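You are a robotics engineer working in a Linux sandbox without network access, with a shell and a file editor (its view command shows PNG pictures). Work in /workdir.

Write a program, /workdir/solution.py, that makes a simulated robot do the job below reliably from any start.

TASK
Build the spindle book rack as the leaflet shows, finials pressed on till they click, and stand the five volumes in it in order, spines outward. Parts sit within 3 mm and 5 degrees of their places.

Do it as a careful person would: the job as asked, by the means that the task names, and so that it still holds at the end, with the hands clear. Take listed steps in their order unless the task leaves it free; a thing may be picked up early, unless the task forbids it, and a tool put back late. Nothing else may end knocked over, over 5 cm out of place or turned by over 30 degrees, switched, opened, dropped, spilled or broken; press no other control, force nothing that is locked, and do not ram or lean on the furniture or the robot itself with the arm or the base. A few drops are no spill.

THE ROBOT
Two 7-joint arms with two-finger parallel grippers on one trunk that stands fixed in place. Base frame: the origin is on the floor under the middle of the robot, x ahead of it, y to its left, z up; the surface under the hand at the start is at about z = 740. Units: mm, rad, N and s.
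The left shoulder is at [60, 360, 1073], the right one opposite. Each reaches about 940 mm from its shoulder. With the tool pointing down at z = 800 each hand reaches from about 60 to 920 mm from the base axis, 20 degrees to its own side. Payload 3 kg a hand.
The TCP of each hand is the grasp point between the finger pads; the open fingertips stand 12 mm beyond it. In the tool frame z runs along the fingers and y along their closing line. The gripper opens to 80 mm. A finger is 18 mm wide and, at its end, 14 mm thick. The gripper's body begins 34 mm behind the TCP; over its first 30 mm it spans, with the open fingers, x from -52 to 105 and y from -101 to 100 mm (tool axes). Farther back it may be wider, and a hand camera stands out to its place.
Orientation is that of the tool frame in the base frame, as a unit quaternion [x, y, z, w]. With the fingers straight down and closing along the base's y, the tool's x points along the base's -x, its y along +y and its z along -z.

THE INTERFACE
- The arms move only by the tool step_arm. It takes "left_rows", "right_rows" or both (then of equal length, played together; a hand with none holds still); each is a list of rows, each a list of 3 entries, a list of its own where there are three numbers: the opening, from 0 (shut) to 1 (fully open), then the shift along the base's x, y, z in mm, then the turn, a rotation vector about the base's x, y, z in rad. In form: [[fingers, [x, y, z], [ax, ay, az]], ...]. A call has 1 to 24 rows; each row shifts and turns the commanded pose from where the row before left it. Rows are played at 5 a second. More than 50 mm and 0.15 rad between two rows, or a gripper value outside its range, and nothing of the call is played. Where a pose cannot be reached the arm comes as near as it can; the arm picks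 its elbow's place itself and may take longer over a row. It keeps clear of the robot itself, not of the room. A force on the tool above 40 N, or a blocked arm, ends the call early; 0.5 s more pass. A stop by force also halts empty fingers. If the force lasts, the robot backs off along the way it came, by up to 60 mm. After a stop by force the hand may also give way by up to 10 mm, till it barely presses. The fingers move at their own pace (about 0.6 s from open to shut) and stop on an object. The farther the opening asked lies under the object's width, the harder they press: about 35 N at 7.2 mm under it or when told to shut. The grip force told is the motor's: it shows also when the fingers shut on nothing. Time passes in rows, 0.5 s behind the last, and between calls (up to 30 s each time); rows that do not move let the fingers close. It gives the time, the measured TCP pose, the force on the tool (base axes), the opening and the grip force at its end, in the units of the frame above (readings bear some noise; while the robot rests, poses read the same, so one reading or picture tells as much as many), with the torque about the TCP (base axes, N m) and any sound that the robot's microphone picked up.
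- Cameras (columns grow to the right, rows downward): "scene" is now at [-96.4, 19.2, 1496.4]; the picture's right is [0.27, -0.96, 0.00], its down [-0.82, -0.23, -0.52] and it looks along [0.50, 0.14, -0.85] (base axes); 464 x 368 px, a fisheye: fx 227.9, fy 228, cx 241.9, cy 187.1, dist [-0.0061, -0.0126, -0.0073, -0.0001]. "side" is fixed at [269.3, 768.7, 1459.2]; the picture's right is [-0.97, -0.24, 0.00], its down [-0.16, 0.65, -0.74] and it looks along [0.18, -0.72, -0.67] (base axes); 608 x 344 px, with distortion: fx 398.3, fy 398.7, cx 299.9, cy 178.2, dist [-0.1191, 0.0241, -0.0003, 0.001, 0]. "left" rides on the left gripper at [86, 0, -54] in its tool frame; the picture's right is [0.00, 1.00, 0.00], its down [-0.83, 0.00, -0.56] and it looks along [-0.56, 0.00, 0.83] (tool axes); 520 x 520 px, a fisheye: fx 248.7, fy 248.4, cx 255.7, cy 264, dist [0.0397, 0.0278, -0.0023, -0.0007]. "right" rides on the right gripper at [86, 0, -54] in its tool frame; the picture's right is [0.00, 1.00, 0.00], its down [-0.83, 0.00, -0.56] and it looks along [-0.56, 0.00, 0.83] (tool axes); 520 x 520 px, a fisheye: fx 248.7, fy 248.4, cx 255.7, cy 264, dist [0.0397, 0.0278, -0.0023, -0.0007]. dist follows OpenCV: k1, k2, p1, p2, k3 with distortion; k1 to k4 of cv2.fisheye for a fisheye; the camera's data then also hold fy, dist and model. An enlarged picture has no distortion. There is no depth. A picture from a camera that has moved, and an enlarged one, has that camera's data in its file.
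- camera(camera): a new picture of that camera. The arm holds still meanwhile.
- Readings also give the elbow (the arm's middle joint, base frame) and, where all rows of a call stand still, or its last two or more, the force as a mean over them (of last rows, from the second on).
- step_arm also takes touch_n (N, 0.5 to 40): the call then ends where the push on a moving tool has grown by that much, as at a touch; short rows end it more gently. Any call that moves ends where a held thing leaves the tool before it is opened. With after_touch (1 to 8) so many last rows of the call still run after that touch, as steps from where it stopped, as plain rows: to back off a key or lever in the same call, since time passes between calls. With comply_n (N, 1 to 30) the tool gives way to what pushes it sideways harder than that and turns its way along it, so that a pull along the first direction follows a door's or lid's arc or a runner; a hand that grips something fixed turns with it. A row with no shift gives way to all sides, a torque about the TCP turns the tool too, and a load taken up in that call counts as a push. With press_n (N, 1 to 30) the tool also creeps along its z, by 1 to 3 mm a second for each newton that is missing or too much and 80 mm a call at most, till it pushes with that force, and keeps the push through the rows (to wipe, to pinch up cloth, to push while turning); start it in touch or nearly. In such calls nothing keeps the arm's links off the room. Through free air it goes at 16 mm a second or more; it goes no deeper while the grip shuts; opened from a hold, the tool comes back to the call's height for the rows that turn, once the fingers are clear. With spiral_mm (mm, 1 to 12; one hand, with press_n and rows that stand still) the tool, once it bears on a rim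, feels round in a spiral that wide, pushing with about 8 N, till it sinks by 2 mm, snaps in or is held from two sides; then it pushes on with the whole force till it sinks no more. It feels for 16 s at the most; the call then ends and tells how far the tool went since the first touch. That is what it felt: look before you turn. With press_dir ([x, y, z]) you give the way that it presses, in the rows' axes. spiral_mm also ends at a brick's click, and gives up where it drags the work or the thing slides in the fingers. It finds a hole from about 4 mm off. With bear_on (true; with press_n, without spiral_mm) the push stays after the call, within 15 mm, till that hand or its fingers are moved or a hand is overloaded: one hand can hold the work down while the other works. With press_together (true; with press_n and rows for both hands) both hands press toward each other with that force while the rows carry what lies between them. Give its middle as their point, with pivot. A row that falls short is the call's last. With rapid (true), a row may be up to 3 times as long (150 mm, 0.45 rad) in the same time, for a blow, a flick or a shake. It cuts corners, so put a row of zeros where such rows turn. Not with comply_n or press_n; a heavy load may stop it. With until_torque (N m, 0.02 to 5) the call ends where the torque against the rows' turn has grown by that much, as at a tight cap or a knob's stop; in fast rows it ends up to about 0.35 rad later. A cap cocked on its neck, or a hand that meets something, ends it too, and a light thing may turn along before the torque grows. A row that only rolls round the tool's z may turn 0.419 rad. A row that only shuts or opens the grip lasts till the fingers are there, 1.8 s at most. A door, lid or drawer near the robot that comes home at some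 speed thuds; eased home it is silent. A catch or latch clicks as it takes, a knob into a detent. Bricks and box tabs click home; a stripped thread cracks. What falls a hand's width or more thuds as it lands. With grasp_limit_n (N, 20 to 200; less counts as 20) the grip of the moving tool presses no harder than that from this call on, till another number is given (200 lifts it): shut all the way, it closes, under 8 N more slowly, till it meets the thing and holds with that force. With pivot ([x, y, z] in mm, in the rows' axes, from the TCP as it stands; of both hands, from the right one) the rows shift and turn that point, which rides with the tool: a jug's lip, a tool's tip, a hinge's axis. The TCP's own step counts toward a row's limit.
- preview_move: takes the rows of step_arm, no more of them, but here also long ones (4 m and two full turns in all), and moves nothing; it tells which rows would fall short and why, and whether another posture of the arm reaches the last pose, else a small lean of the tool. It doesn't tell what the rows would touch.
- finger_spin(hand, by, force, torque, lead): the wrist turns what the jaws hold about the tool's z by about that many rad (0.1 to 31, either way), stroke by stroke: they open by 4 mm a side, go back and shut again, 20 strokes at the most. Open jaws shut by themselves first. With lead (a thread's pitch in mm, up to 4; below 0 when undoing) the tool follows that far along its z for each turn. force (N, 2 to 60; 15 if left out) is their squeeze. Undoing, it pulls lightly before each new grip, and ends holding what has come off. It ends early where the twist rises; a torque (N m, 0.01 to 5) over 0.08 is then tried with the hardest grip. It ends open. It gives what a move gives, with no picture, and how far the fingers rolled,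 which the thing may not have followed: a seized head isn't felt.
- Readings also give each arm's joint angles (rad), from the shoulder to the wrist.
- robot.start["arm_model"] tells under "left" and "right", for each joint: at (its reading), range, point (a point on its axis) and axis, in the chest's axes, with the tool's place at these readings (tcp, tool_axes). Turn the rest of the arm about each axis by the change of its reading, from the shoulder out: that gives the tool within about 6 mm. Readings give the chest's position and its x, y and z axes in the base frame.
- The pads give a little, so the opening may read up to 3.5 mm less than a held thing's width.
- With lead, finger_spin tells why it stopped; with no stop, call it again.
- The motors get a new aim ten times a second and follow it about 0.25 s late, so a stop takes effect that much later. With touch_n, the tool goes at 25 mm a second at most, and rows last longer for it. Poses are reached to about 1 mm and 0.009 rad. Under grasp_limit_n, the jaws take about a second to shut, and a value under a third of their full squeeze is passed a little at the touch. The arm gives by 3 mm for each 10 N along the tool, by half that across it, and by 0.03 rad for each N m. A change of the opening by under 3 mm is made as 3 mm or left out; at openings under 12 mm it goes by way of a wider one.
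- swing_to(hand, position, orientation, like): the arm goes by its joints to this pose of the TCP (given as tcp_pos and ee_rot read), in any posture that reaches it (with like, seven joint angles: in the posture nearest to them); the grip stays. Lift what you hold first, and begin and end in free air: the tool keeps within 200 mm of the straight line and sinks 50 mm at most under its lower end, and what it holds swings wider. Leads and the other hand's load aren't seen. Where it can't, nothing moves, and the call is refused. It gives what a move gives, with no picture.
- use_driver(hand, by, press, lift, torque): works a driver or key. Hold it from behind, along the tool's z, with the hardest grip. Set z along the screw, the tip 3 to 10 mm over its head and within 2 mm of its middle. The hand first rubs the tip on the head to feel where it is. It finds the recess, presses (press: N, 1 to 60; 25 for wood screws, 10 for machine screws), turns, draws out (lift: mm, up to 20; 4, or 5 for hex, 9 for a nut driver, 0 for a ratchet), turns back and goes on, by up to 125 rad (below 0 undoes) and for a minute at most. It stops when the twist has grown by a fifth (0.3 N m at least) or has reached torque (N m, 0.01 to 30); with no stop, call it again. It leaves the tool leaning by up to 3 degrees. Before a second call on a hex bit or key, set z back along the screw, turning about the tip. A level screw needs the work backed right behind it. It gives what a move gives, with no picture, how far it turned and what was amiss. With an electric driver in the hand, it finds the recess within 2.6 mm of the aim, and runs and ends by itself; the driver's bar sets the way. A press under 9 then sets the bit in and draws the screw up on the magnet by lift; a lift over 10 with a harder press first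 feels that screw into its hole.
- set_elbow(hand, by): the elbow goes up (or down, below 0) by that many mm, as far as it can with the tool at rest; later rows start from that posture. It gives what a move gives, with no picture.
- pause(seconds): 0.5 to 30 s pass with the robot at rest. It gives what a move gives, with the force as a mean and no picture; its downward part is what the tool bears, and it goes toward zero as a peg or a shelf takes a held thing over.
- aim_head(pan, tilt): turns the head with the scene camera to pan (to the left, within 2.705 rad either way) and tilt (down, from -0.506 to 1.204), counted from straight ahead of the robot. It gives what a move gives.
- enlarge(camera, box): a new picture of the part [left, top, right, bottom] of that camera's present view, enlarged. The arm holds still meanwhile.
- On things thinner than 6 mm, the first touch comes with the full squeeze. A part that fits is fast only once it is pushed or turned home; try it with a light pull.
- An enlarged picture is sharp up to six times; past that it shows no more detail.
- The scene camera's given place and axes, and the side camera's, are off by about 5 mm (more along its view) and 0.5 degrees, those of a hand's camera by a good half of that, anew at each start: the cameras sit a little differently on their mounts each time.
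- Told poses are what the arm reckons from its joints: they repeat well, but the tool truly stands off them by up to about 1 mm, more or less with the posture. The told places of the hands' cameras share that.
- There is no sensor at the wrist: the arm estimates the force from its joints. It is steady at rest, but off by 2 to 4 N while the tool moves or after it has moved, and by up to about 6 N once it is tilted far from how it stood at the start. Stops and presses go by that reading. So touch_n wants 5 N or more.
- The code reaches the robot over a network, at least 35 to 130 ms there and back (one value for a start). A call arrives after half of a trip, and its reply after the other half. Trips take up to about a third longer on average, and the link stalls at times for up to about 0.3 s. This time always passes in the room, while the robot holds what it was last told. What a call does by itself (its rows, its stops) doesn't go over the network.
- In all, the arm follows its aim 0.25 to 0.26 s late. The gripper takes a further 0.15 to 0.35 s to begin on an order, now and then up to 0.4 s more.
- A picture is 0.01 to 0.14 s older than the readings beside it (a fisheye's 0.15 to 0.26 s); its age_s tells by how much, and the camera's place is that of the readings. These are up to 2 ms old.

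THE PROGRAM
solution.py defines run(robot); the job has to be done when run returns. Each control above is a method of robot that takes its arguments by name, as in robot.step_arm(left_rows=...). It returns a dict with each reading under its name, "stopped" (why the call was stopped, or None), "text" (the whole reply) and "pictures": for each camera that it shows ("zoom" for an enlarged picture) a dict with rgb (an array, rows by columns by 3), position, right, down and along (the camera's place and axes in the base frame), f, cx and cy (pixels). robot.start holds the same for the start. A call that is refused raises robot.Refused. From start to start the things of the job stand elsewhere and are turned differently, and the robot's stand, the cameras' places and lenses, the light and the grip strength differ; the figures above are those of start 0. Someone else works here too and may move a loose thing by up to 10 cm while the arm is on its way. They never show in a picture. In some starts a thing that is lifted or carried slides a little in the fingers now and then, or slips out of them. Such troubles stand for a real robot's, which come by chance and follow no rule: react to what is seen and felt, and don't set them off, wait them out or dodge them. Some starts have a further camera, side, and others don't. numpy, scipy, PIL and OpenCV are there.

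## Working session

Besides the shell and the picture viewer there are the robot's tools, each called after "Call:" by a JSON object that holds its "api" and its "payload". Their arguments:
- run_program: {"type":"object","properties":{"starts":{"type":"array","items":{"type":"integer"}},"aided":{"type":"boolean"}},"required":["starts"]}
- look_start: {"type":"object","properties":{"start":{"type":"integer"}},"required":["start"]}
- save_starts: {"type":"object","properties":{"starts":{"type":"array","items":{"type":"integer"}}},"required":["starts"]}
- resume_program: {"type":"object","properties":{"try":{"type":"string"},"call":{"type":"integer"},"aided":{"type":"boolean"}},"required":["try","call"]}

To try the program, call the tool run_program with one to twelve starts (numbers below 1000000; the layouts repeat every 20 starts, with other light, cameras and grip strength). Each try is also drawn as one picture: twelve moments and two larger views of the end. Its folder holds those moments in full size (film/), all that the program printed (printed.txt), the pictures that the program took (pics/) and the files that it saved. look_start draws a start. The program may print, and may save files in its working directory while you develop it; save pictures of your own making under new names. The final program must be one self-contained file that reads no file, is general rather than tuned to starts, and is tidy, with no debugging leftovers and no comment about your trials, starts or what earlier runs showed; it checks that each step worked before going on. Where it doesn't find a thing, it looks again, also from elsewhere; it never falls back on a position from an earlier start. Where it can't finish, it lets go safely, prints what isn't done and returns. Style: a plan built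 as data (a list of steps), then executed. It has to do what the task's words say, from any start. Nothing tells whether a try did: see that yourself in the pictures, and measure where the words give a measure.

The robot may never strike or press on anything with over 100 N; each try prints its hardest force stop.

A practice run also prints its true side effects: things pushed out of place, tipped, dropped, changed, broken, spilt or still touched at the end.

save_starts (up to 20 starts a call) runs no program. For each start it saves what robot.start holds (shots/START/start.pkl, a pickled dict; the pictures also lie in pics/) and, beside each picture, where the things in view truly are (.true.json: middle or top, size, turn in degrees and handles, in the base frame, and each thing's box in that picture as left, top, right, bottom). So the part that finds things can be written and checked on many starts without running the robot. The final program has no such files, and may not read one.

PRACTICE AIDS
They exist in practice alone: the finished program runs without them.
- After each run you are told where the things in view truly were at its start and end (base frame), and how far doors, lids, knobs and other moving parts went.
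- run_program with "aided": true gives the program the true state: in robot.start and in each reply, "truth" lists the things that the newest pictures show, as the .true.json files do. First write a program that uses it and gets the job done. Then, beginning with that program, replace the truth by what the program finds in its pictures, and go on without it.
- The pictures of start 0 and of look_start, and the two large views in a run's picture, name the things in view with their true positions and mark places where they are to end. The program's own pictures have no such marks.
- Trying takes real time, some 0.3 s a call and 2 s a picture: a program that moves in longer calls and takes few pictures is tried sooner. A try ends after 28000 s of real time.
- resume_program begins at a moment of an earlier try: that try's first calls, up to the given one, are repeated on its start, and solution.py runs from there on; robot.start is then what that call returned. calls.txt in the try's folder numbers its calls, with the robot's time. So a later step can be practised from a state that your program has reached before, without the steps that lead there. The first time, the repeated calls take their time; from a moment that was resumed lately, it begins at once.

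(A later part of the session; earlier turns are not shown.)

Call:
{"api": "run_program", "payload": {"starts": [200,201,246,247,211,242], "aided": true}}

```text
start 200: the program crashed; ended at 29 s after 26 calls; force stops 0; side effects: none; picture: runs/048_start200/film.png
truly, at the start (base frame, mm): rack base middle [518.0, 125.0, 757.0], turned -90.0 degrees; spindle middle [580.0, -64.0, 796.0], turned 1.0 degrees; spindle middle [581.0, -114.0, 796.0], turned 1.0 degrees; spindle middle [581.0, -164.0, 796.0], turned 1.0 degrees; spindle middle [582.0, -214.0, 796.0], turned 1.0 degrees; long rail middle [361.0, 132.0, 747.0], turned -78.0 degrees; short rail middle [299.0, 255.0, 747.0], turned 1.0 degrees; short rail middle [337.0, -110.0, 747.0], turned 163.0 degrees; divider middle [478.0, -110.0, 784.0], turned -90.0 degrees; divider middle [478.0, -158.0, 784.0], turned -90.0 degrees; divider middle [478.0, -206.0, 784.0], turned -90.0 degrees; divider middle [478.0, -254.0, 784.0], turned -90.0 degrees; red volume middle [553.0, 432.0, 817.0], turned -95.0 degrees; blue volume middle [409.0, 346.0, 817.0], turned -95.0 degrees; yellow volume middle [547.0, 366.0, 817.0], turned -95.0 degrees; green volume middle [541.0, 300.0, 817.0], turned -95.0 degrees
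truly, at the end (base frame, mm): rack base middle [518.0, 125.0, 757.0], turned -90.0 degrees; spindle middle [580.0, -64.0, 796.0], turned 1.0 degrees; spindle middle [581.0, -114.0, 796.0], turned 1.0 degrees; spindle middle [581.0, -164.0, 796.0], turned 1.0 degrees; spindle middle [582.0, -214.0, 796.0], turned 1.0 degrees; long rail middle [361.0, 132.0, 747.0], turned -78.0 degrees; short rail middle [299.0, 255.0, 747.0], turned 1.0 degrees; short rail middle [337.0, -110.0, 747.0], turned 163.0 degrees; divider middle [478.0, -110.0, 784.0], turned -90.0 degrees; divider middle [478.0, -158.0, 784.0], turned -90.0 degrees; divider middle [478.0, -206.0, 784.0], turned -90.0 degrees; divider middle [478.0, -254.0, 784.0], turned -90.0 degrees; red volume middle [553.0, 432.0, 817.0], turned -95.0 degrees; blue volume middle [409.0, 346.0, 817.0], turned -95.0 degrees; yellow volume middle [547.0, 366.0, 817.0], turned -95.0 degrees; green volume middle [541.0, 300.0, 817.0], turned -95.0 degrees
Traceback (most recent call last):
  File "solution.py", line 2348, in run
    job.calibrate(h)
    ~~~~~~~~~~~~~^^^
  File "solution.py", line 1664, in calibrate
    self.travel(hand, station @ turn(Z, roll))
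    ~~~~~~~~~~~^^^^^^^^^^^^^^^^^^^^^^^^^^^^^^^
  File "solution.py", line 1641, in travel
    self.move(hand, goal)
    ~~~~~~~~~^^^^^^^^^^^^
  File "solution.py", line 1625, in move
    hand.give_up(goal, f"the {hand.name} hand finds no free way")
    ~~~~~~~~~~~~^^^^^^^^^^^^^^^^^^^^^^^^^^^^^^^^^^^^^^^^^^^^^^^^^
  File "solution.py", line 913, in give_up
    raise Trouble(reason)
<run_path>.Trouble: the right hand finds no free way

start 201: the program crashed; ended at 30 s after 26 calls; force stops 0; side effects: none; picture: runs/048_start201/film.png
truly, at the start (base frame, mm): rack base middle [510.0, 18.0, 757.0], turned 86.0 degrees; spindle middle [595.0, -164.0, 796.0], turned -4.0 degrees; spindle middle [592.0, -214.0, 796.0], turned -4.0 degrees; spindle middle [588.0, -264.0, 796.0], turned -4.0 degrees; spindle middle [585.0, -314.0, 796.0], turned -4.0 degrees; long rail middle [352.0, 43.0, 747.0], turned -87.0 degrees; short rail middle [288.0, -11.0, 747.0], turned -14.0 degrees; short rail middle [322.0, -290.0, 747.0], turned 176.0 degrees; divider middle [485.0, -163.0, 784.0], turned -90.0 degrees; divider middle [485.0, -211.0, 784.0], turned -90.0 degrees; divider middle [485.0, -259.0, 784.0], turned -90.0 degrees; divider middle [485.0, -307.0, 784.0], turned -90.0 degrees; red volume middle [553.0, 338.0, 817.0], turned -98.0 degrees; blue volume middle [405.0, 259.0, 817.0], turned -98.0 degrees; yellow volume middle [544.0, 273.0, 817.0], turned -98.0 degrees; green volume middle [535.0, 207.0, 817.0], turned -98.0 degrees
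truly, at the end (base frame, mm): rack base middle [510.0, 18.0, 757.0], turned 86.0 degrees; spindle middle [595.0, -164.0, 796.0], turned -4.0 degrees; spindle middle [592.0, -214.0, 796.0], turned -4.0 degrees; spindle middle [588.0, -264.0, 796.0], turned -4.0 degrees; spindle middle [585.0, -314.0, 796.0], turned -4.0 degrees; long rail middle [352.0, 43.0, 747.0], turned -87.0 degrees; short rail middle [288.0, -11.0, 747.0], turned -14.0 degrees; short rail middle [322.0, -290.0, 747.0], turned 176.0 degrees; divider middle [485.0, -163.0, 784.0], turned -90.0 degrees; divider middle [485.0, -211.0, 784.0], turned -90.0 degrees; divider middle [485.0, -259.0, 784.0], turned -90.0 degrees; divider middle [485.0, -307.0, 784.0], turned -90.0 degrees; red volume middle [553.0, 338.0, 817.0], turned -98.0 degrees; blue volume middle [405.0, 259.0, 817.0], turned -98.0 degrees; yellow volume middle [544.0, 273.0, 817.0], turned -98.0 degrees; green volume middle [535.0, 207.0, 817.0], turned -98.0 degrees
Traceback (most recent call last):
  File "solution.py", line 2348, in run
    job.calibrate(h)
    ~~~~~~~~~~~~~^^^
  File "solution.py", line 1664, in calibrate
    self.travel(hand, station @ turn(Z, roll))
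    ~~~~~~~~~~~^^^^^^^^^^^^^^^^^^^^^^^^^^^^^^^
  File "solution.py", line 1641, in travel
    self.move(hand, goal)
    ~~~~~~~~~^^^^^^^^^^^^
  File "solution.py", line 1625, in move
    hand.give_up(goal, f"the {hand.name} hand finds no free way")
    ~~~~~~~~~~~~^^^^^^^^^^^^^^^^^^^^^^^^^^^^^^^^^^^^^^^^^^^^^^^^^
  File "solution.py", line 913, in give_up
    raise Trouble(reason)
<run_path>.Trouble: the right hand finds no free way

start 246: the program crashed; ended at 28 s after 22 calls; force stops 0; side effects: none; picture: runs/048_start246/film.png
truly, at the start (base frame, mm): rack base middle [582.0, 58.0, 757.0], turned -92.0 degrees; spindle middle [645.0, -110.0, 796.0], turned 0.0 degrees; spindle middle [645.0, -160.0, 796.0], turned 0.0 degrees; spindle middle [645.0, -210.0, 796.0], turned 0.0 degrees; spindle middle [645.0, -260.0, 796.0], turned 0.0 degrees; long rail middle [454.0, 96.0, 747.0], turned -101.0 degrees; short rail middle [383.0, 153.0, 747.0], turned -175.0 degrees; short rail middle [374.0, -89.0, 747.0], turned 49.0 degrees; divider middle [549.0, -152.0, 784.0], turned -94.0 degrees; divider middle [545.0, -200.0, 784.0], turned -94.0 degrees; divider middle [542.0, -248.0, 784.0], turned -94.0 degrees; divider middle [539.0, -296.0, 784.0], turned -94.0 degrees; red volume middle [605.0, 395.0, 817.0], turned -90.0 degrees; blue volume middle [469.0, 296.0, 817.0], turned -90.0 degrees; yellow volume middle [605.0, 329.0, 817.0], turned -90.0 degrees; green volume middle [605.0, 263.0, 817.0], turned -90.0 degrees
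truly, at the end (base frame, mm): rack base middle [582.0, 58.0, 757.0], turned -92.0 degrees; spindle middle [645.0, -110.0, 796.0], turned 0.0 degrees; spindle middle [645.0, -160.0, 796.0], turned 0.0 degrees; spindle middle [645.0, -210.0, 796.0], turned 0.0 degrees; spindle middle [645.0, -260.0, 796.0], turned 0.0 degrees; long rail middle [454.0, 96.0, 747.0], turned -101.0 degrees; short rail middle [383.0, 153.0, 747.0], turned -175.0 degrees; short rail middle [374.0, -89.0, 747.0], turned 49.0 degrees; divider middle [549.0, -152.0, 784.0], turned -94.0 degrees; divider middle [545.0, -200.0, 784.0], turned -94.0 degrees; divider middle [542.0, -248.0, 784.0], turned -94.0 degrees; divider middle [539.0, -296.0, 784.0], turned -94.0 degrees; red volume middle [605.0, 395.0, 817.0], turned -90.0 degrees; blue volume middle [469.0, 296.0, 817.0], turned -90.0 degrees; yellow volume middle [605.0, 329.0, 817.0], turned -90.0 degrees; green volume middle [605.0, 263.0, 817.0], turned -90.0 degrees
Traceback (most recent call last):
  File "solution.py", line 2348, in run
    job.calibrate(h)
    ~~~~~~~~~~~~~^^^
  File "solution.py", line 1664, in calibrate
    self.travel(hand, station @ turn(Z, roll))
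    ~~~~~~~~~~~^^^^^^^^^^^^^^^^^^^^^^^^^^^^^^^
  File "solution.py", line 1641, in travel
    self.move(hand, goal)
    ~~~~~~~~~^^^^^^^^^^^^
  File "solution.py", line 1625, in move
    hand.give_up(goal, f"the {hand.name} hand finds no free way")
    ~~~~~~~~~~~~^^^^^^^^^^^^^^^^^^^^^^^^^^^^^^^^^^^^^^^^^^^^^^^^^
  File "solution.py", line 913, in give_up
    raise Trouble(reason)
<run_path>.Trouble: the right hand finds no free way

start 247: the program crashed; ended at 27 s after 22 calls; force stops 0; side effects: none; picture: runs/048_start247/film.png
truly, at the start (base frame, mm): rack base middle [516.0, 64.0, 757.0], turned -91.0 degrees; spindle middle [592.0, -97.0, 796.0], turned 0.0 degrees; spindle middle [593.0, -147.0, 796.0], turned 0.0 degrees; spindle middle [593.0, -197.0, 796.0], turned 0.0 degrees; spindle middle [593.0, -247.0, 796.0], turned 0.0 degrees; long rail middle [376.0, 34.0, 747.0], turned -89.0 degrees; short rail middle [330.0, 152.0, 747.0], turned 0.0 degrees; short rail middle [551.0, -326.0, 747.0], turned -81.0 degrees; divider middle [480.0, -101.0, 784.0], turned -90.0 degrees; divider middle [480.0, -149.0, 784.0], turned -90.0 degrees; divider middle [480.0, -197.0, 784.0], turned -90.0 degrees; divider middle [480.0, -245.0, 784.0], turned -90.0 degrees; red volume middle [549.0, 393.0, 817.0], turned -92.0 degrees; blue volume middle [410.0, 298.0, 817.0], turned -92.0 degrees; yellow volume middle [547.0, 327.0, 817.0], turned -92.0 degrees; green volume middle [545.0, 261.0, 817.0], turned -92.0 degrees
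truly, at the end (base frame, mm): rack base middle [516.0, 64.0, 757.0], turned -91.0 degrees; spindle middle [592.0, -97.0, 796.0], turned 0.0 degrees; spindle middle [593.0, -147.0, 796.0], turned 0.0 degrees; spindle middle [593.0, -197.0, 796.0], turned 0.0 degrees; spindle middle [593.0, -247.0, 796.0], turned 0.0 degrees; long rail middle [376.0, 34.0, 747.0], turned -89.0 degrees; short rail middle [330.0, 152.0, 747.0], turned 0.0 degrees; short rail middle [551.0, -326.0, 747.0], turned -81.0 degrees; divider middle [480.0, -101.0, 784.0], turned -90.0 degrees; divider middle [480.0, -149.0, 784.0], turned -90.0 degrees; divider middle [480.0, -197.0, 784.0], turned -90.0 degrees; divider middle [480.0, -245.0, 784.0], turned -90.0 degrees; red volume middle [549.0, 393.0, 817.0], turned -92.0 degrees; blue volume middle [410.0, 298.0, 817.0], turned -92.0 degrees; yellow volume middle [547.0, 327.0, 817.0], turned -92.0 degrees; green volume middle [545.0, 261.0, 817.0], turned -92.0 degrees
Traceback (most recent call last):
  File "solution.py", line 2348, in run
    job.calibrate(h)
    ~~~~~~~~~~~~~^^^
  File "solution.py", line 1664, in calibrate
    self.travel(hand, station @ turn(Z, roll))
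    ~~~~~~~~~~~^^^^^^^^^^^^^^^^^^^^^^^^^^^^^^^
  File "solution.py", line 1641, in travel
    self.move(hand, goal)
    ~~~~~~~~~^^^^^^^^^^^^
  File "solution.py", line 1625, in move
    hand.give_up(goal, f"the {hand.name} hand finds no free way")
    ~~~~~~~~~~~~^^^^^^^^^^^^^^^^^^^^^^^^^^^^^^^^^^^^^^^^^^^^^^^^^
  File "solution.py", line 913, in give_up
    raise Trouble(reason)
<run_path>.Trouble: the right hand finds no free way

start 211: the program ran to its end; ended at 99 s after 75 calls; force stops 0; side effects: none; picture: runs/048_start211/film.png
truly, at the start (base frame, mm): rack base middle [766.0, 12.0, 757.0], turned -95.0 degrees; spindle middle [845.0, -160.0, 796.0], turned 0.0 degrees; spindle middle [845.0, -210.0, 796.0], turned 0.0 degrees; spindle middle [845.0, -260.0, 796.0], turned 0.0 degrees; spindle middle [845.0, -310.0, 796.0], turned 0.0 degrees; long rail middle [634.0, -32.0, 747.0], turned -98.0 degrees; short rail middle [569.0, -101.0, 747.0], turned 179.0 degrees; short rail middle [506.0, 39.0, 747.0], turned -175.0 degrees; divider middle [740.0, -169.0, 784.0], turned -86.0 degrees; divider middle [744.0, -216.0, 784.0], turned -86.0 degrees; divider middle [747.0, -264.0, 784.0], turned -86.0 degrees; divider middle [750.0, -312.0, 784.0], turned -86.0 degrees; red volume middle [813.0, 331.0, 817.0], turned -90.0 degrees; blue volume middle [677.0, 232.0, 817.0], turned -90.0 degrees; yellow volume middle [813.0, 265.0, 817.0], turned -90.0 degrees; green volume middle [813.0, 199.0, 817.0], turned -90.0 degrees
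truly, at the end (base frame, mm): rack base middle [766.0, 12.0, 757.0], turned -95.0 degrees; spindle middle [845.0, -160.0, 796.0], turned 0.0 degrees; spindle middle [845.0, -210.0, 796.0], turned 0.0 degrees; spindle middle [845.0, -260.0, 796.0], turned 0.0 degrees; spindle middle [845.0, -310.0, 796.0], turned 0.0 degrees; long rail middle [634.0, -32.0, 747.0], turned -98.0 degrees; short rail middle [569.0, -101.0, 747.0], turned 179.0 degrees; short rail middle [506.0, 39.0, 747.0], turned -175.0 degrees; divider middle [740.0, -169.0, 784.0], turned -86.0 degrees; divider middle [744.0, -216.0, 784.0], turned -86.0 degrees; divider middle [747.0, -264.0, 784.0], turned -86.0 degrees; divider middle [750.0, -312.0, 784.0], turned -86.0 degrees; red volume middle [813.0, 331.0, 817.0], turned -90.0 degrees; blue volume middle [677.0, 232.0, 817.0], turned -90.0 degrees; yellow volume middle [813.0, 265.0, 817.0], turned -90.0 degrees; green volume middle [813.0, 199.0, 817.0], turned -90.0 degrees
right s0.88 d[-1.1, 0.3, 1.5] r[0.0, -0.1, 0.1] [-0.0, 0.2, -0.4]s0.92 [0.1, -0.3, -0.8]s0.93 [-0.5, 0.0, -0.6]s0.91 T [0.2 0.7]
  check [0.  0.5 0.9] 0.92
left s0.91 d[1.1, 3.2, 0.5] r[0.1, -0.2, -0.1] [0.1, -0.1, 0.3]s0.93 [-0.0, -0.0, -0.0]s0.94 [-0.1, 0.2, 0.2]s0.92 T [-0.3  1.5]
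  check [-0.5  1.1 -0.1] 0.93

start 242: the program crashed; ended at 26 s after 22 calls; force stops 0; side effects: none; picture: runs/048_start242/film.png
truly, at the start (base frame, mm): rack base middle [727.0, 135.0, 757.0], turned -90.0 degrees; spindle middle [795.0, -60.0, 796.0], turned 0.0 degrees; spindle middle [795.0, -110.0, 796.0], turned 0.0 degrees; spindle middle [795.0, -160.0, 796.0], turned 0.0 degrees; spindle middle [795.0, -210.0, 796.0], turned 0.0 degrees; long rail middle [506.0, -25.0, 747.0], turned 89.0 degrees; short rail middle [494.0, 235.0, 747.0], turned 8.0 degrees; short rail middle [457.0, -10.0, 747.0], turned -179.0 degrees; divider middle [675.0, -48.0, 784.0], turned -87.0 degrees; divider middle [678.0, -96.0, 784.0], turned -87.0 degrees; divider middle [680.0, -144.0, 784.0], turned -87.0 degrees; divider middle [682.0, -192.0, 784.0], turned -87.0 degrees; red volume middle [746.0, 451.0, 817.0], turned -86.0 degrees; blue volume middle [617.0, 344.0, 817.0], turned -86.0 degrees; yellow volume middle [750.0, 385.0, 817.0], turned -86.0 degrees; green volume middle [754.0, 319.0, 817.0], turned -86.0 degrees
truly, at the end (base frame, mm): rack base middle [727.0, 135.0, 757.0], turned -90.0 degrees; spindle middle [795.0, -60.0, 796.0], turned 0.0 degrees; spindle middle [795.0, -110.0, 796.0], turned 0.0 degrees; spindle middle [795.0, -160.0, 796.0], turned 0.0 degrees; spindle middle [795.0, -210.0, 796.0], turned 0.0 degrees; long rail middle [506.0, -25.0, 747.0], turned 89.0 degrees; short rail middle [494.0, 235.0, 747.0], turned 8.0 degrees; short rail middle [457.0, -10.0, 747.0], turned -179.0 degrees; divider middle [675.0, -48.0, 784.0], turned -87.0 degrees; divider middle [678.0, -96.0, 784.0],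 turned -87.0 degrees; divider middle [680.0, -144.0, 784.0], turned -87.0 degrees; divider middle [682.0, -192.0, 784.0], turned -87.0 degrees; red volume middle [746.0, 451.0, 817.0], turned -86.0 degrees; blue volume middle [617.0, 344.0, 817.0], turned -86.0 degrees; yellow volume middle [750.0, 385.0, 817.0], turned -86.0 degrees; green volume middle [754.0, 319.0, 817.0], turned -86.0 degrees
Traceback (most recent call last):
  File "solution.py", line 2348, in run
    job.calibrate(h)
    ~~~~~~~~~~~~~^^^
  File "solution.py", line 1664, in calibrate
    self.travel(hand, station @ turn(Z, roll))
    ~~~~~~~~~~~^^^^^^^^^^^^^^^^^^^^^^^^^^^^^^^
  File "solution.py", line 1641, in travel
    self.move(hand, goal)
    ~~~~~~~~~^^^^^^^^^^^^
  File "solution.py", line 1625, in move
    hand.give_up(goal, f"the {hand.name} hand finds no free way")
    ~~~~~~~~~~~~^^^^^^^^^^^^^^^^^^^^^^^^^^^^^^^^^^^^^^^^^^^^^^^^^
  File "solution.py", line 913, in give_up
    raise Trouble(reason)
<run_path>.Trouble: the right hand finds no free way
```

```bash
cd /workdir; cat dev/src/40_arm.py dev/src/45_hand.py; cat runs/048_start200/log.txt | tail -20
```

```text
# ---------------------------------------------------------------- the arms

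PALM = Boxes.spanning(
    (-20, 20, -101, 101, -112, -34),
    (-52, 32, -18, 18, -100, -46),
    (30, 84, -6, 6, -102, -68),
    (-45, 45, -97, 97, -160, -112),
) + Boxes([shift(92, 0, -68) @ turn(Y, -34)], [(12.5, 17, 12.5)])


FINGER = (Boxes.spanning((-9, 9, 0, 14.5, -7, 12), (-10.5, 10.5, 12, 27.5, -34, -23))
          + Boxes([shift(0, 16.4, -18.4) @ turn(X, 38)], [(10, 5.5, 10.2)]))


def fingers(gap):
    return FINGER.at(shift(y=gap / 2)) + FINGER.at(turn(Z, 180) @ shift(y=gap / 2))


class Kinematics:
    """The joints of one arm, for finding out beforehand which poses it can take."""

    def __init__(self, model, chest):
        self.zero = np.array(model["at"])
        self.low, self.high = np.array(model["range"]).T
        self.points = np.array(model["point"]) + chest
        self.axes = unit(np.array(model["axis"]))
        self.twists = np.zeros((7, 4, 4))
        self.twists[:, :3, :3] = np.cross(np.eye(3), self.axes[:, None])
        self.twists[:, :3, 3] = np.cross(self.points, self.axes)
        self.tool = frame(np.array(model["tcp"]) + chest,
                          Rotation.from_matrix(np.array(model["tool_axes"]).T).as_matrix())
        self.shoulder = self.points[0]
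        self.rest = np.array([0.0, 0.3, 0.0, 1.9, 0.0, 0.94, 0.0])
        self.side = float(np.sign(self.shoulder[1]))

    def forward(self, angles):
        """Tool poses, and a point on and the direction of each joint's axis."""
        turns = (angles - self.zero).T[..., None, None]
        twists = self.twists[:, None]
        joints = np.eye(4) + np.sin(turns) * twists + (1 - np.cos(turns)) * (twists @ twists)
        links = np.stack(list(itertools.accumulate(joints, np.matmul)), 1)
        points = (links[..., :3, :3] @ self.points[..., None])[..., 0] + links[..., :3, 3]
        return links[:, -1] @ self.tool, points, (links[..., :3, :3] @ self.axes[..., None])[..., 0]

    def split(self, poses):
        """Each pose's bearing from the shoulder, its yaw within the wrist's range, and its lean."""
        offset = poses[..., :3, 3] - self.shoulder
        bearing = np.degrees(np.arctan2(offset[..., 1], offset[..., 0]))
        upright = poses[..., :3, :3] @ DOWN[:3, :3].T
        yaw = np.degrees(np.arctan2(upright[..., 1, 0] - upright[..., 0, 1], upright[..., 0, 0] + upright[..., 1, 1]))
        middle = bearing + self.side * np.degrees(self.low[6] + self.high[6]) / 2
        yaw = middle + wrap(yaw - middle)
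        return bearing, yaw, rotvec(spin(np.multiply.outer(-np.radians(yaw), Z)) @ upright)

    def solve(self, poses):
        """Joint angles with the elbow up, and how far they stay from their limits (under 0: out of reach)."""
        poses = np.reshape(poses, (-1, 4, 4))
        bearing, yaw, _ = self.split(poses)
        angles = np.tile(self.rest, (len(poses), 1))
        angles[:, 0] = -self.side * np.radians(bearing)
        angles[:, 6] = self.side * np.radians(yaw - bearing)
        weights = np.array([1, 1, 0.35, 1, 1, 1, 1])
        for step in range(30):
            tool, points, axes = self.forward(angles)
            error = np.concatenate([(poses[:, :3, 3] - tool[:, :3, 3]) / 300,
                                    np.cross(tool[:, :3, :3], poses[:, :3, :3], axis=1).sum(2) / 2], 1)
            jacobian = np.concatenate([np.cross(axes, tool[:, None, :3, 3] - points) / 300, axes], 2).swapaxes(1, 2)
            pull = np.zeros_like(angles)
            if step < 20:
                pull[:, 2], pull[:, 4] = -0.4 * angles[:, 2], -0.08 * angles[:, 4]
            weighted = jacobian * weights
            system = weighted @ jacobian.swapaxes(1, 2) + 0.002 * np.eye(6)
            wanted = np.linalg.solve(system, error[..., None] - jacobian @ pull[..., None])
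            change = pull + (weighted.swapaxes(1, 2) @ wanted)[..., 0]
            change *= np.minimum(1, 0.4 / np.maximum(np.abs(change).max(1, keepdims=True), 1e-9))
            angles = np.clip(angles + change, self.low, self.high)
            angles[:, 3] = np.maximum(angles[:, 3], 0.62)
        spare = np.minimum(angles - self.low, self.high - angles)
        spare[:, 3] = np.minimum(spare[:, 3], angles[:, 3] - 0.62)
        return angles, np.where(length(error) < 0.005, spare.min(1), -1.0)

    def link_gaps(self, angles, obstacles):
        """The least gap between the arm's links, taken as balls, and the obstacles."""
        tool, points, axes = self.forward(angles)
        elbow, wrist, back = points[:, 3], points[:, 5], -tool[:, :3, 2]
        balls = [(tool[:, :3, 3] + 185 * back, 52), (tool[:, :3, 3] + 225 * back, 52), (wrist, 62),
                 (wrist + 60 * axes[:, 5], 55), (wrist - 60 * axes[:, 5], 55)]
        balls += [(wrist + share * (elbow - wrist), 85) for share in (0.25, 0.5, 0.75, 1.0)]
        return np.min([obstacles.distances(centre).min(1, initial=999) - radius for centre, radius in balls], 0)

    def between(self, start, goal, step=25.0):
        """Poses from start (left out) to goal. The wrist goes straight but for a bend round the shoulder."""
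        wrist = shift(z=-207)
        _, yaws, leans = self.split(np.array([start, goal]))
        points = np.linspace(where(start @ wrist), where(goal @ wrist), 100) - self.shoulder
        radii = length(points[:, :2])
        points[:, :2] *= np.maximum(1, min(370, radii[0], radii[-1]) / radii)[:, None]
        walked = np.cumsum(length(np.diff(points, axis=0, prepend=points[:1])) + 1e-6)
        yawing, leaning = np.radians(yaws[1] - yaws[0]), length(leans[1] - leans[0])
        count = int(max(walked[-1] + 230 * leaning, 280 * np.hypot(yawing, leaning)) / step) + 1
        return [flat(*[np.interp(share * walked[-1], walked, values) for values in (points + self.shoulder).T],
                     yaws[0] + share * (yaws[1] - yaws[0]))
                @ frame(rotation=spin(leans[0] + share * (leans[1] - leans[0]))) @ DOWN @ inverse(wrist)
                for share in np.arange(1, count + 1) / count]


class Trouble(Exception):
    """A step did not go as planned."""


class Hand:
    """One arm with its gripper and camera."""

    def __init__(self, robot, name):
        self.robot, self.name = robot, name
        self.kinematics = Kinematics(robot.start["arm_model"][name], np.array(robot.start["chest position"]))
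        self.side = self.kinematics.side
        self.home = pointing((160, 720 * self.side, 1020), 75 * self.side)
        self.other_arm = Boxes.spanning((-115, 480, -104, 104, 1000, 1550), (-80, 80, -80, 80, 700, 1000)).at(
            flat(60, -360 * self.side, 0, -60 * self.side))  # when it is parked
        self.read(robot.start)
        self.opening = min(self.gap, 80.0)
        self.lens = robot.start["pictures"][name]
        self.mount = inverse(self.pose) @ camera_pose(self.lens)  # the camera's pose in the tool's frame
        self.clicks = 0  # how many it has heard
        self.setbacks = []  # tool poses at which it came to grief, each with how much to shun it
        self.clearance = 2.0  # the least gap to other things that a plan may leave
        self.load = None  # the thing in the jaws
        self.held = None  # its pose in the tool's frame
        self.width = 0.0  # of what the jaws were last shut on
        self.source = None  # the way back to where it was taken

    def read(self, reply):
        self.reply = reply
        self.pose = frame(reply[self.name + "_tcp_pos"], Rotation.from_quat(reply[self.name + "_ee_rot"]).as_matrix())
        self.gap = reply[self.name + "_finger_gap"]
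        self.force = np.array(reply[self.name + "_contact_force"])
        self.angles = np.array(reply[self.name + "_joint angles"])

    def rows(self, poses):
        """The rows that lead through these poses, counted from where the tool truly is."""
        return {self.name + "_rows": [
            [self.opening / 80, (where(b) - where(a)).tolist(), rotvec(b[:3, :3] @ a[:3, :3].T).tolist()]
            for a, b in zip([self.pose, *poses], poses)]}

    def reaches(self, poses):
        """Whether the robot itself expects to get through these poses."""
        some = poses[::-(len(poses) // 24 + 1)][::-1]
        return "fall short" not in self.robot.preview_move(**self.rows(some))["text"]

    def play(self, poses, **options):
        """Goes through the poses, one a row. Gives the reason for a stop, if there was one."""
        for first in range(0, len(poses), 24):
            some = poses[first:first + 24]
            self.read(self.robot.step_arm(**self.rows(some), **options))
            self.clicks += any(sound in str(self.reply.get("heard")) for sound in ("snap", "click"))
            if self.reply["stopped"]:
                return self.reply["stopped"]
            if "out of reach" in self.reply["text"] and distance(self.pose, some[-1]) + angle(self.pose, some[-1]) > 4:
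                self.give_up(poses[-1], f"the {self.name} arm does not reach that far")
        return None

    def give_up(self, pose, reason, cost=np.inf):
        self.setbacks.append((pose, cost))
        raise Trouble(reason)

    def line(self, goal, step=25.0, **options):
        return self.play(self.kinematics.between(self.pose, goal, step) + [goal], **options)

    def feel_to(self, goal, step, force, slack):
        """Goes toward goal until a touch, and gives whether it got within slack of it."""
        return not self.line(goal, step, touch_n=force) or distance(self.pose, goal) < slack

    def rise(self, by, step=15.0):
        return self.line(shift(z=by) @ self.pose, step)

    def set_fingers(self, opening, **options):
        self.opening = float(np.clip(opening, 0, 80))
        self.play([self.pose], **options)

    def posture(self):
        """The joint angles that the planning counts on for the present pose."""
        return self.kinematics.solve(self.pose)[0][0]

    def strays(self):
        return abs(self.angles - self.posture())[2] > 0.5

    def lift_elbow(self):
        self.read(self.robot.set_elbow(hand=self.name, by=400))

    def swing_back(self):
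        """Takes the posture that is counted on; meanwhile the tool leaves its place a little."""
        with contextlib.suppress(self.robot.Refused):
            self.read(self.robot.swing_to(hand=self.name, position=where(self.pose).tolist(), like=self.posture().tolist(),
                                          orientation=self.reply[self.name + "_ee_rot"]))

    def body(self):
        """The room that the hand takes, with its load, in the tool's frame."""
        body = PALM + fingers(max(self.gap, self.opening))
        return body + self.load.kind.shape.boxes.at(self.held) if self.load else body

    def upright_at(self, position):
        """A pose at or near this position that points down as steeply as the arm's reach allows."""
        poses = np.array([pointing(position + ahead * X, 0, tilt)
                          for ahead in (0, 40, -40, 80, -80, 160, -160) for tilt in (0, -10, -20, -30)])
        return poses[np.argmax(self.kinematics.solve(poses)[1] > 0.15)]

    def look(self, points=None):
        """A new view, enlarged to these points if there are any. It also shows how the load sits."""
        self.read(self.robot.pause(seconds=0.5))  # pictures lag, so the arm must have come to rest
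        if points is None:
            picture = self.robot.camera(camera=self.name)["pictures"][self.name]
        else:
            spots = pixels(self.lens, apply(inverse(self.pose @ self.mount), points))
            size = self.lens["rgb"].shape[1::-1]
            middle, half = (spots.max(0) + spots.min(0)) / 2, np.maximum(np.ptp(spots, axis=0) / 2, 40)
            low = np.clip(middle - half, 0, np.subtract(size, 80))
            box = [*low, *np.clip(middle + half, low + 80, size)]
            picture = self.robot.enlarge(camera=self.name, box=[float(v) for v in box])["pictures"]["zoom"]
        view = View(picture, self.pose, self.mount, (PALM[:1].grown(-1) + fingers(self.gap).grown(0.5)).at(self.pose))
        if self.load:
            self.measure_load(view)
            view.blinds += self.load.kind.shape.boxes.grown(1).at(self.load.pose)
        return view

    def load_pose(self):
        return self.pose @ self.held

    def grips(self):
        return -3.5 < self.gap - self.width < 2

    def measure_load(self, view):
        """Finds how the load sits in the jaws: it may have slid along them and turned about their closing line."""
        shape = self.load.kind.shape
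        if shape is FINIAL:
            pivot, spread = self.held @ BALL, (3, 0.7, 2, 2.5, 6, 0)
            starts = [turn(Y, swing) for swing in (0, -15, 15)]
        else:
            pivot, spread = np.eye(4), (1.5, 0.3, 2.5, 0.3, 2, 0.3)
            starts = [shift(*-slide * self.pose[2, :3] * (1, 0, 1)) for slide in (0, 6, 12, 18)]
            starts += [turn(Y, swing) for swing in (-6, 6)]
        before = self.pose @ pivot
        found = refit(shape.at(inverse(pivot) @ self.held), before, [view], spread, starts)
        change = inverse(before) @ found.pose
        if shape is FINIAL:  # only its size tells how far it is from the camera, and not well
            change[0, 3] *= abs(change[0, 3] - 1) > 3
        if found.support > GLIMPSED and (view.enlarged or shape is not FINIAL):
            self.held = pivot @ change @ inverse(pivot) @ self.held
        self.load.pose = self.load_pose()


   #3 lift_elbow left (159.9,719.6,1020.5|-105.1) q [-0.8, -0.5, -0.5] -> [-0.9, -0.5, -0.4] plan [-1.3, -0.5, -0.0] 0.1
nd_rack @7 s0.88 d[-1.2, 2.6, -4.7] r[0.0, 0.0, 0.5]
   #23 lift_elbow right (458.0,124.6,980.7|-99.8) q [0.4, 0.4, 0.5] -> [0.4, 0.4, 0.5] plan [0.9, 0.3, -0.0] 0.1
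   #26 swing_back right (458.0,124.6,980.7|-99.8) q [0.4, 0.4, 0.5] -> [0.9, 0.3, 0.0] plan [0.9, 0.3, -0.0] 0.2
```

```bash
cd /workdir; cat dev/src/55_plan.py
```

```text
# ---------------------------------------------------------------- planning

TAKE_PLAY, LEAVE_PLAY = 9.0, 6.0  # how much wider than the part the jaws stand to take it and to leave it
LOOK_RISE = 40.0
HOOK_PLAY = 3.0
CLEAR_HEIGHTS = (TABLE + 155, TABLE + 200)  # over the rack, and over the books in it


@dataclass
class Way:
    """One way to take a part or to leave it, with the tool's pose for that."""
    cost: float
    hand: Hand = None
    grip: Grip = None
    tool: np.ndarray = None
    target: np.ndarray = None
    release: float = 0.0


NO_WAY = Way(np.inf)


def cheapest(ways):
    return min(ways, key=lambda way: way.cost, default=NO_WAY)


def above(tools, height):
    """Tool poses that far back along the way they come in: from above, and square to the closing line."""
    raised = np.array(tools)
    raised[..., :3, 3] += height * unit(Z - raised[..., 2:3, 1] * raised[..., :3, 1])
    return raised


def rate(hand, tools, opening, obstacles):
    """How awkward each of these tool poses is when it is reached from above; infinite if it cannot be."""
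    shape, tools = tools.shape[:-2], tools.reshape(-1, 4, 4)
    body, obstacles = PALM + fingers(opening), obstacles + hand.other_arm
    roll = np.abs(tools[:, 2, 1])
    costs = np.where((body.lowest(tools) > TABLE - 1) & (roll < 0.55), 0.0, np.inf)
    for pose, cost in hand.setbacks:
        turned = np.degrees(length(tools[:, :3, :3] - pose[:3, :3]).max(1))
        apart = np.maximum(turned, length(tools[:, :2, 3] - pose[:2, 3]))
        costs += np.where(apart < 10, cost, np.where(apart < 35, min(cost, 6) / 2, 0))
    for lift in (0, 15, 30, 45, 65, 90):
        open_ = np.isfinite(costs)
        gaps = body.gaps(above(tools[open_], lift), obstacles, 12.0)
        costs[open_] = np.maximum(costs[open_], np.where(gaps > hand.clearance, (12 - gaps) ** 2 / 20, np.inf))
    for lift in (0, 140):
        open_ = np.isfinite(costs)
        if open_.any():
            angles, spare = hand.kinematics.solve(shift(z=lift) @ tools[open_])
            gaps = hand.kinematics.link_gaps(angles, obstacles)
            strain = (20 * np.maximum(0.55 - spare, 0) ** 2 + 0.1 * (angles[:, 4] ** 2 + angles[:, 6] ** 2)
                      + np.maximum(35 - gaps, 0) / 20)
            costs[open_] += np.where((spare > 0.1) & (gaps > 8), strain, np.inf)
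    return (costs + 10 * roll + length(tools[:, :2, 3] - hand.kinematics.shoulder[:2]) / 400).reshape(shape)


def rate_grips(hand, grips, places, play, obstacles):
    """The tool's pose for each grip on a part at each of the places, and how awkward it is."""
    tools = np.array([places @ grip.pose for grip in grips])
    costs, widths = np.zeros(tools.shape[:-2]), np.array([grip.width for grip in grips])
    for width in set(widths):
        costs[widths == width] = rate(hand, tools[widths == width], min(width + play, 80), obstacles)
    return tools, costs


def ways_to_take(world, hand, thing, poses=None, grips=None):
    """For each grip, the best way to take the thing where it is; or, for each of other poses, those ways."""
    kind, grips = thing.kind, grips or thing.kind.grips
    places = np.array([thing.pose] if poses is None else poses)
    turns = np.eye(4)[None] if kind.shape.turned and places[0, 2, 2] < 0.7 else kind.turns()
    tools, costs = rate_grips(hand, grips, places[:, None] @ turns, TAKE_PLAY, world.obstacles(thing))
    ways = [[Way(cost.min() + grip.cost, hand, grip, tool[cost.argmin()], place @ turns[cost.argmin()])
             for grip, cost, tool in zip(grips, costs[:, k], tools[:, k])] for k, place in enumerate(places)]
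    return ways[0] if poses is None else ways


def ways_to_seat(world, hand, seat, thing=None, grips=None):
    """For each grip, the best way to let a part down into its seat."""
    kind, grips = KINDS[seat.part], grips or KINDS[seat.part].grips
    targets = world.rack @ seat.pose @ kind.turns()
    lifts = np.array([shift(z=release) for release in kind.releases])
    yielding = map(world.seated, VOLUME_SEATS if seat in VOLUME_SEATS else ())
    tools, costs = rate_grips(hand, grips, lifts[:, None] @ targets, LEAVE_PLAY, world.obstacles(thing, *yielding))
    costs += 0.15 * np.array(kind.releases)[:, None]
    best = [np.unravel_index(cost.argmin(), cost.shape) for cost in costs]
    return [Way(cost[i, j], hand, grip, tool[i, j], targets[j], kind.releases[i])
            for grip, cost, tool, (i, j) in zip(grips, costs, tools, best)]


def fingertips(tilt):
    """The tool's pose with the lowest edge of its fingertips level with the origin."""
    return pointing((0, 0, 9 * abs(np.sin(np.radians(tilt)))), 0, tilt) @ shift(z=-12)


def way_to_touch(hands, tools, opening, touched, obstacles, motions=()):
    """The best of these tool poses at which only the fingers touch some boxes; they are then to make these motions."""
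    tools = np.array(tools)
    leans = np.degrees(np.arccos(np.clip(-tools[:, 2, 2], -1, 1)))
    awkward = np.where(PALM.gaps(tools, touched) > 3, leans / 5, np.inf)
    ways = []
    for hand in hands:
        costs = rate(hand, np.array([tools, *(motion @ tools for motion in motions)]), opening, obstacles).max(0) + awkward
        ways.append(Way(costs.min(), hand, Grip(np.eye(4), opening), tools[costs.argmin()]))
    return cheapest(ways)


def way_to_press(world, hands, thing):
    """The best way to set the shut fingers on the top of a thing."""
    top = [*thing.boxes.middle()[:2], thing.boxes.corners()[:, 2].max()]
    tools = [flat(*top, yaw) @ fingertips(tilt) for yaw in range(0, 360, 15) for tilt in (0, -10, -20, -30)]
    return way_to_touch(hands, tools, 0, thing.boxes, world.obstacles(thing))


def hooks(edge, depth, play):
    """Tool poses with the fingers that deep behind an edge, whose x points away from the thing, and leaning over it."""
    return [edge @ flat(play + depth * np.tan(lean) + 9 * np.cos(lean), 0, -depth, yaw) @ fingertips(sign * np.degrees(lean))
            for yaw, sign in ((0, -1), (180, 1)) for lean in np.radians(range(0, 51, 5))]


def prods(edge, depth, play):
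    """Tool poses with the back of one shut finger that deep behind such an edge."""
    return [edge @ flat(play + 14.5, 0, -depth, yaw) @ fingertips(tilt) for yaw in (90, -90) for tilt in range(-30, 41, 10)]


def top_edges(thing):
    """A frame on each upper edge of the box round a thing, with x outward, and the edge's length."""
    axis = min(thing.pose[:3, :3].T, key=lambda axis: abs(axis[2]))
    for yaw in range(0, 360, 45 if thing.kind.shape is FINIAL else 90):
        facing = turn(Z, np.degrees(np.arctan2(axis[1], axis[0])) + yaw)
        x, y, z = thing.kind.shape.boxes.at(inverse(facing) @ thing.pose).corners().T
        yield facing @ shift(x.max(), (y.max() + y.min()) / 2, z.max()), np.ptp(y)


def take_costs(world, hands, thing, poses):
    """How awkward it is to take the thing at each of these poses, by any grip."""
    grips = [grip for _, grips in thing.kind.stages for grip in grips]
    return np.min([[cheapest(ways).cost for ways in ways_to_take(world, hand, thing, poses, grips)] for hand in hands], 0)


def can_take(world, hands, thing):
    return take_costs(world, hands, thing, [thing.pose])[0] < np.inf


def way_to_push(world, hands, thing):
    """How to push a thing over the table, or off what it lies on, to where it can be taken."""
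    boxes, obstacles = thing.kind.shape.boxes, world.obstacles(thing)
    tight = min(4.0, boxes.gaps(thing.pose, obstacles)[0] - 2)
    fall = shift(z=min(0.0, TABLE - boxes.lowest(thing.pose)))
    ways = []
    for edge, span in top_edges(thing):
        goals = np.array([shift(*-far * edge[:3, 0]) @ thing.pose for far in range(10, 230, 10)])
        goals = goals[np.minimum.accumulate(boxes.gaps(goals, obstacles)) > tight]
        goals = goals[boxes.gaps(fall @ goals, obstacles) > -1]
        good = world.bears(boxes, goals) & (take_costs(world, hands, thing, fall @ goals) < 12) if len(goals) else []
        goal = next((goal for goal, before, there in zip(goals[1:], good, good[1:]) if before and there), None)
        for depth, play in ((10, 3), (6, 1.5), (3, 0)) if goal is not None else ():
            motions = [shift(*share * (where(goal) - where(thing.pose))) for share in (0.25, 0.5, 0.75, 1)]
            for tools, opening in ((hooks(edge, depth, play), float(np.clip(span - 40, 0, 80))), (prods(edge, depth, play), 0)):
                way = way_to_touch(hands, tools, opening, thing.boxes, obstacles, motions)
                way.cost, way.target = way.cost + distance(goal, thing.pose) / 20 + 30 / depth, goal
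                ways.append(way)
    return cheapest(ways)


def far_side(rack):
    """The rack's frame, turned such that its y points away from the robot."""
    return rack if rack[0, 1] > 0 else rack @ turn(Z, 180)


def way_to_draw(world, hands, goal):
    """The best way to set the open fingers behind the base, to draw it to goal."""
    for depth, play in ((13, HOOK_PLAY), (10, 2), (7, 1.5), (4, 1)):
        tools = hooks(far_side(world.rack) @ flat(0, 72.6, 34, 90), depth, play)
        way = way_to_touch(hands, tools, 80, BASE.boxes.at(world.rack), world.obstacles(BASE), [goal @ inverse(world.rack)])
        if way.cost < np.inf:
            break
    return way


def direct_way(world, hands, thing, seat):
    """The best way to take the thing such that the same grip also seats it."""
    ways = []
    for hand in hands:
        takes = [way for way in ways_to_take(world, hand, thing) if way.cost < np.inf]
        if takes:
            for take, leave in zip(takes, ways_to_seat(world, hand, seat, thing, [way.grip for way in takes])):
                take.cost += leave.cost
                ways.append(take)
    return cheapest(ways)


def shortlist(ways_of, hands):
    """Each hand's two best ways."""
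    return [way for hand in hands for way in sorted(ways_of(hand), key=lambda way: way.cost)[:2] if way.cost < np.inf]


def way_to_shift(world, later, hands, thing, rest, grips, sequels):
    """How to take the thing by one of the grips, and where to leave it in that rest, such that in the later world it
    can be taken as one of the sequels needs."""
    kind = thing.kind
    takes = shortlist(lambda hand: ways_to_take(world, hand, thing, grips=grips), hands)
    if not takes:
        return NO_WAY, NO_WAY
    yaws = np.arange(0, kind.period if rest is UPRIGHT else 360, 15 if kind.shape is LONG_RAIL else 30)
    spots = world.spots[np.argsort(length(world.spots - where(later.rack)[:2] + (220, 0)))]
    poses = np.array([flat(*spot, TABLE, yaw) @ rest for spot in spots for yaw in yaws])
    poses = poses[world.bears(kind.shape.boxes, poses)]
    gaps = kind.shape.boxes.gaps(poses, world.obstacles(thing) + later.obstacles(thing))
    poses = np.concatenate([poses[gaps > 38], poses[(gaps > 12) & (gaps <= 38)]])
    for first in range(0, len(poses), 120):
        some = poses[first:first + 120]
        onward = np.min([[ways[0].cost + way.cost for ways in ways_to_take(later, way.hand, thing, some, [way.grip])]
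                         for way in sequels], 0)
        pairs = [(take.cost + leave.cost + cost, take, leave) for take in takes
                 for (leave,), cost in zip(ways_to_take(world, take.hand, thing, some, [take.grip]), onward)]
        cost, take, leave = min(pairs, key=lambda pair: pair[0])
        if cost < np.inf:
            return take, leave
    return NO_WAY, NO_WAY


def detour(world, later, hands, thing, seat):
    """How to take the thing now and where to leave it, so that in the later world it can be taken and seated;
    or else how to get it a stage nearer to that."""
    sequels = shortlist(lambda hand: ways_to_seat(later, hand, seat, thing), hands)
    for rest, grips in thing.kind.stages if sequels else ():
        take, leave = way_to_shift(world, later, hands, thing, rest, grips, sequels)
        if take.cost < np.inf:
            return take, leave
        sequels = [Way(grip.cost, hand, grip) for hand in hands for grip in grips]
    return NO_WAY, NO_WAY


def rack_path(start, goal):
    """Poses of the rack as it slides from start to goal."""
    count = int(distance(start, goal) / 5 + angle(start, goal)) + 1
    return np.array([flat(*(where(start) + share * (where(goal) - where(start))),
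                          heading(start) + share * wrap(heading(goal) - heading(start)))
                     for share in np.arange(1, count + 1) / count])


def first_seat(world, thing):
    return next(seat for seat in SEATS if seat.part == thing.part and not world.seated(seat))


def roomy_pose(world, hands):
    """A pose of the rack, near the present one, at which the hands have room at every empty seat and loose part."""
    fixed = world.holders.boxes + world.backdrop
    tight = min(5.0, BASE.boxes.gaps(world.rack, fixed)[0] - 1)
    empty = sorted((seat for seat in SEATS if not world.seated(seat)), key=lambda seat: seat.part != "long rail")
    due = min(empty, key=SEATS.index)

    def gettable(thing, pose):
        now = world.before(due, pose, thing)
        return (can_take(now, hands, thing) or can_take(world.before(first_seat(world, thing), pose, thing), hands, thing)
                or way_to_push(now, hands, thing).cost < np.inf)

    def roomy(seat, pose, limit):
        limit += 4 * (seat.part != "long rail")
        return any(cheapest(ways_to_seat(world.before(seat, pose), hand, seat)).cost < limit for hand in hands)

    far = far_side(world.rack)
    moves = {(ahead * drift, -ahead, 0, np.clip(-wrap(heading(far), 90), -1, 1) * ahead * twist)
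             for ahead in range(0, 190, 10) for drift in (0, -0.2, 0.2) for twist in (0, 0.1)}
    poses = [far @ flat(*move) @ inverse(far) @ world.rack for move in sorted(moves, key=lambda move: np.abs(move) @ (4, 1, 0, 4))]
    poses = [pose for pose in poses if BASE.boxes.gaps(rack_path(world.rack, pose), fixed).min() >= tight]
    trapped = [thing for thing in world.lying() if not gettable(thing, world.rack) and gettable(thing, shift(z=-1000))]
    for freed, limit in itertools.product((trapped, []), (6.0, np.inf)):
        for pose in poses:
            if all(gettable(thing, pose) for thing in freed) and all(roomy(seat, pose, limit) for seat in empty):
                return pose
    raise Trouble("there is no room for the hands at the rack")


def routes(hand, goal, obstacles, front):
    """Ways from where the hand is to goal, as legs of poses: up, across and down, turning well short of x = front."""
    between, body = hand.kinematics.between, hand.body()

    def raised(pose, height):
        return shift(z=max(0.0, height - body.lowest(pose))) @ pose

    def drawn_back(pose, back):
        return shift(min(0.0, front - back - pose[0, 3])) @ pose

    def free(legs, margins):
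        poses = np.array([pose for leg in legs for pose in leg])
        if any((body.gaps(np.array(leg), obstacles) < margin).any() for leg, margin in zip(legs, margins)):
            return False
        angles, spare = hand.kinematics.solve(poses)
        return spare.min() > 0.02 and hand.kinematics.link_gaps(angles, obstacles).min() > 0

    start = hand.pose
    tight = min(10.0, body.gaps(np.array([start, goal]), obstacles).min() - 1)
    legs = [between(start, goal, 15)]
    if distance(start, goal) < 70 and angle(start, goal) < 25 and free(legs, [tight]):
        yield legs
    for margin, back, height in itertools.product((20, 6), (-1000, 130, 200, 270), CLEAR_HEIGHTS):
        over = [raised(start, height), raised(goal, height)]
        stops = [over[0], drawn_back(over[0], back), drawn_back(over[1], back), over[1]]
        across = [raised(pose, height) for a, b in zip(stops, stops[1:]) for pose in between(a, b, 14 if hand.load else 35)]
        legs = [between(start, over[0], 25), across, between(over[1], goal, 20)]
        if free(legs, [min(tight, 0), min(margin, body.gaps(np.array(over), obstacles).min() - 1), min(tight, 0)]):
            yield legs
```

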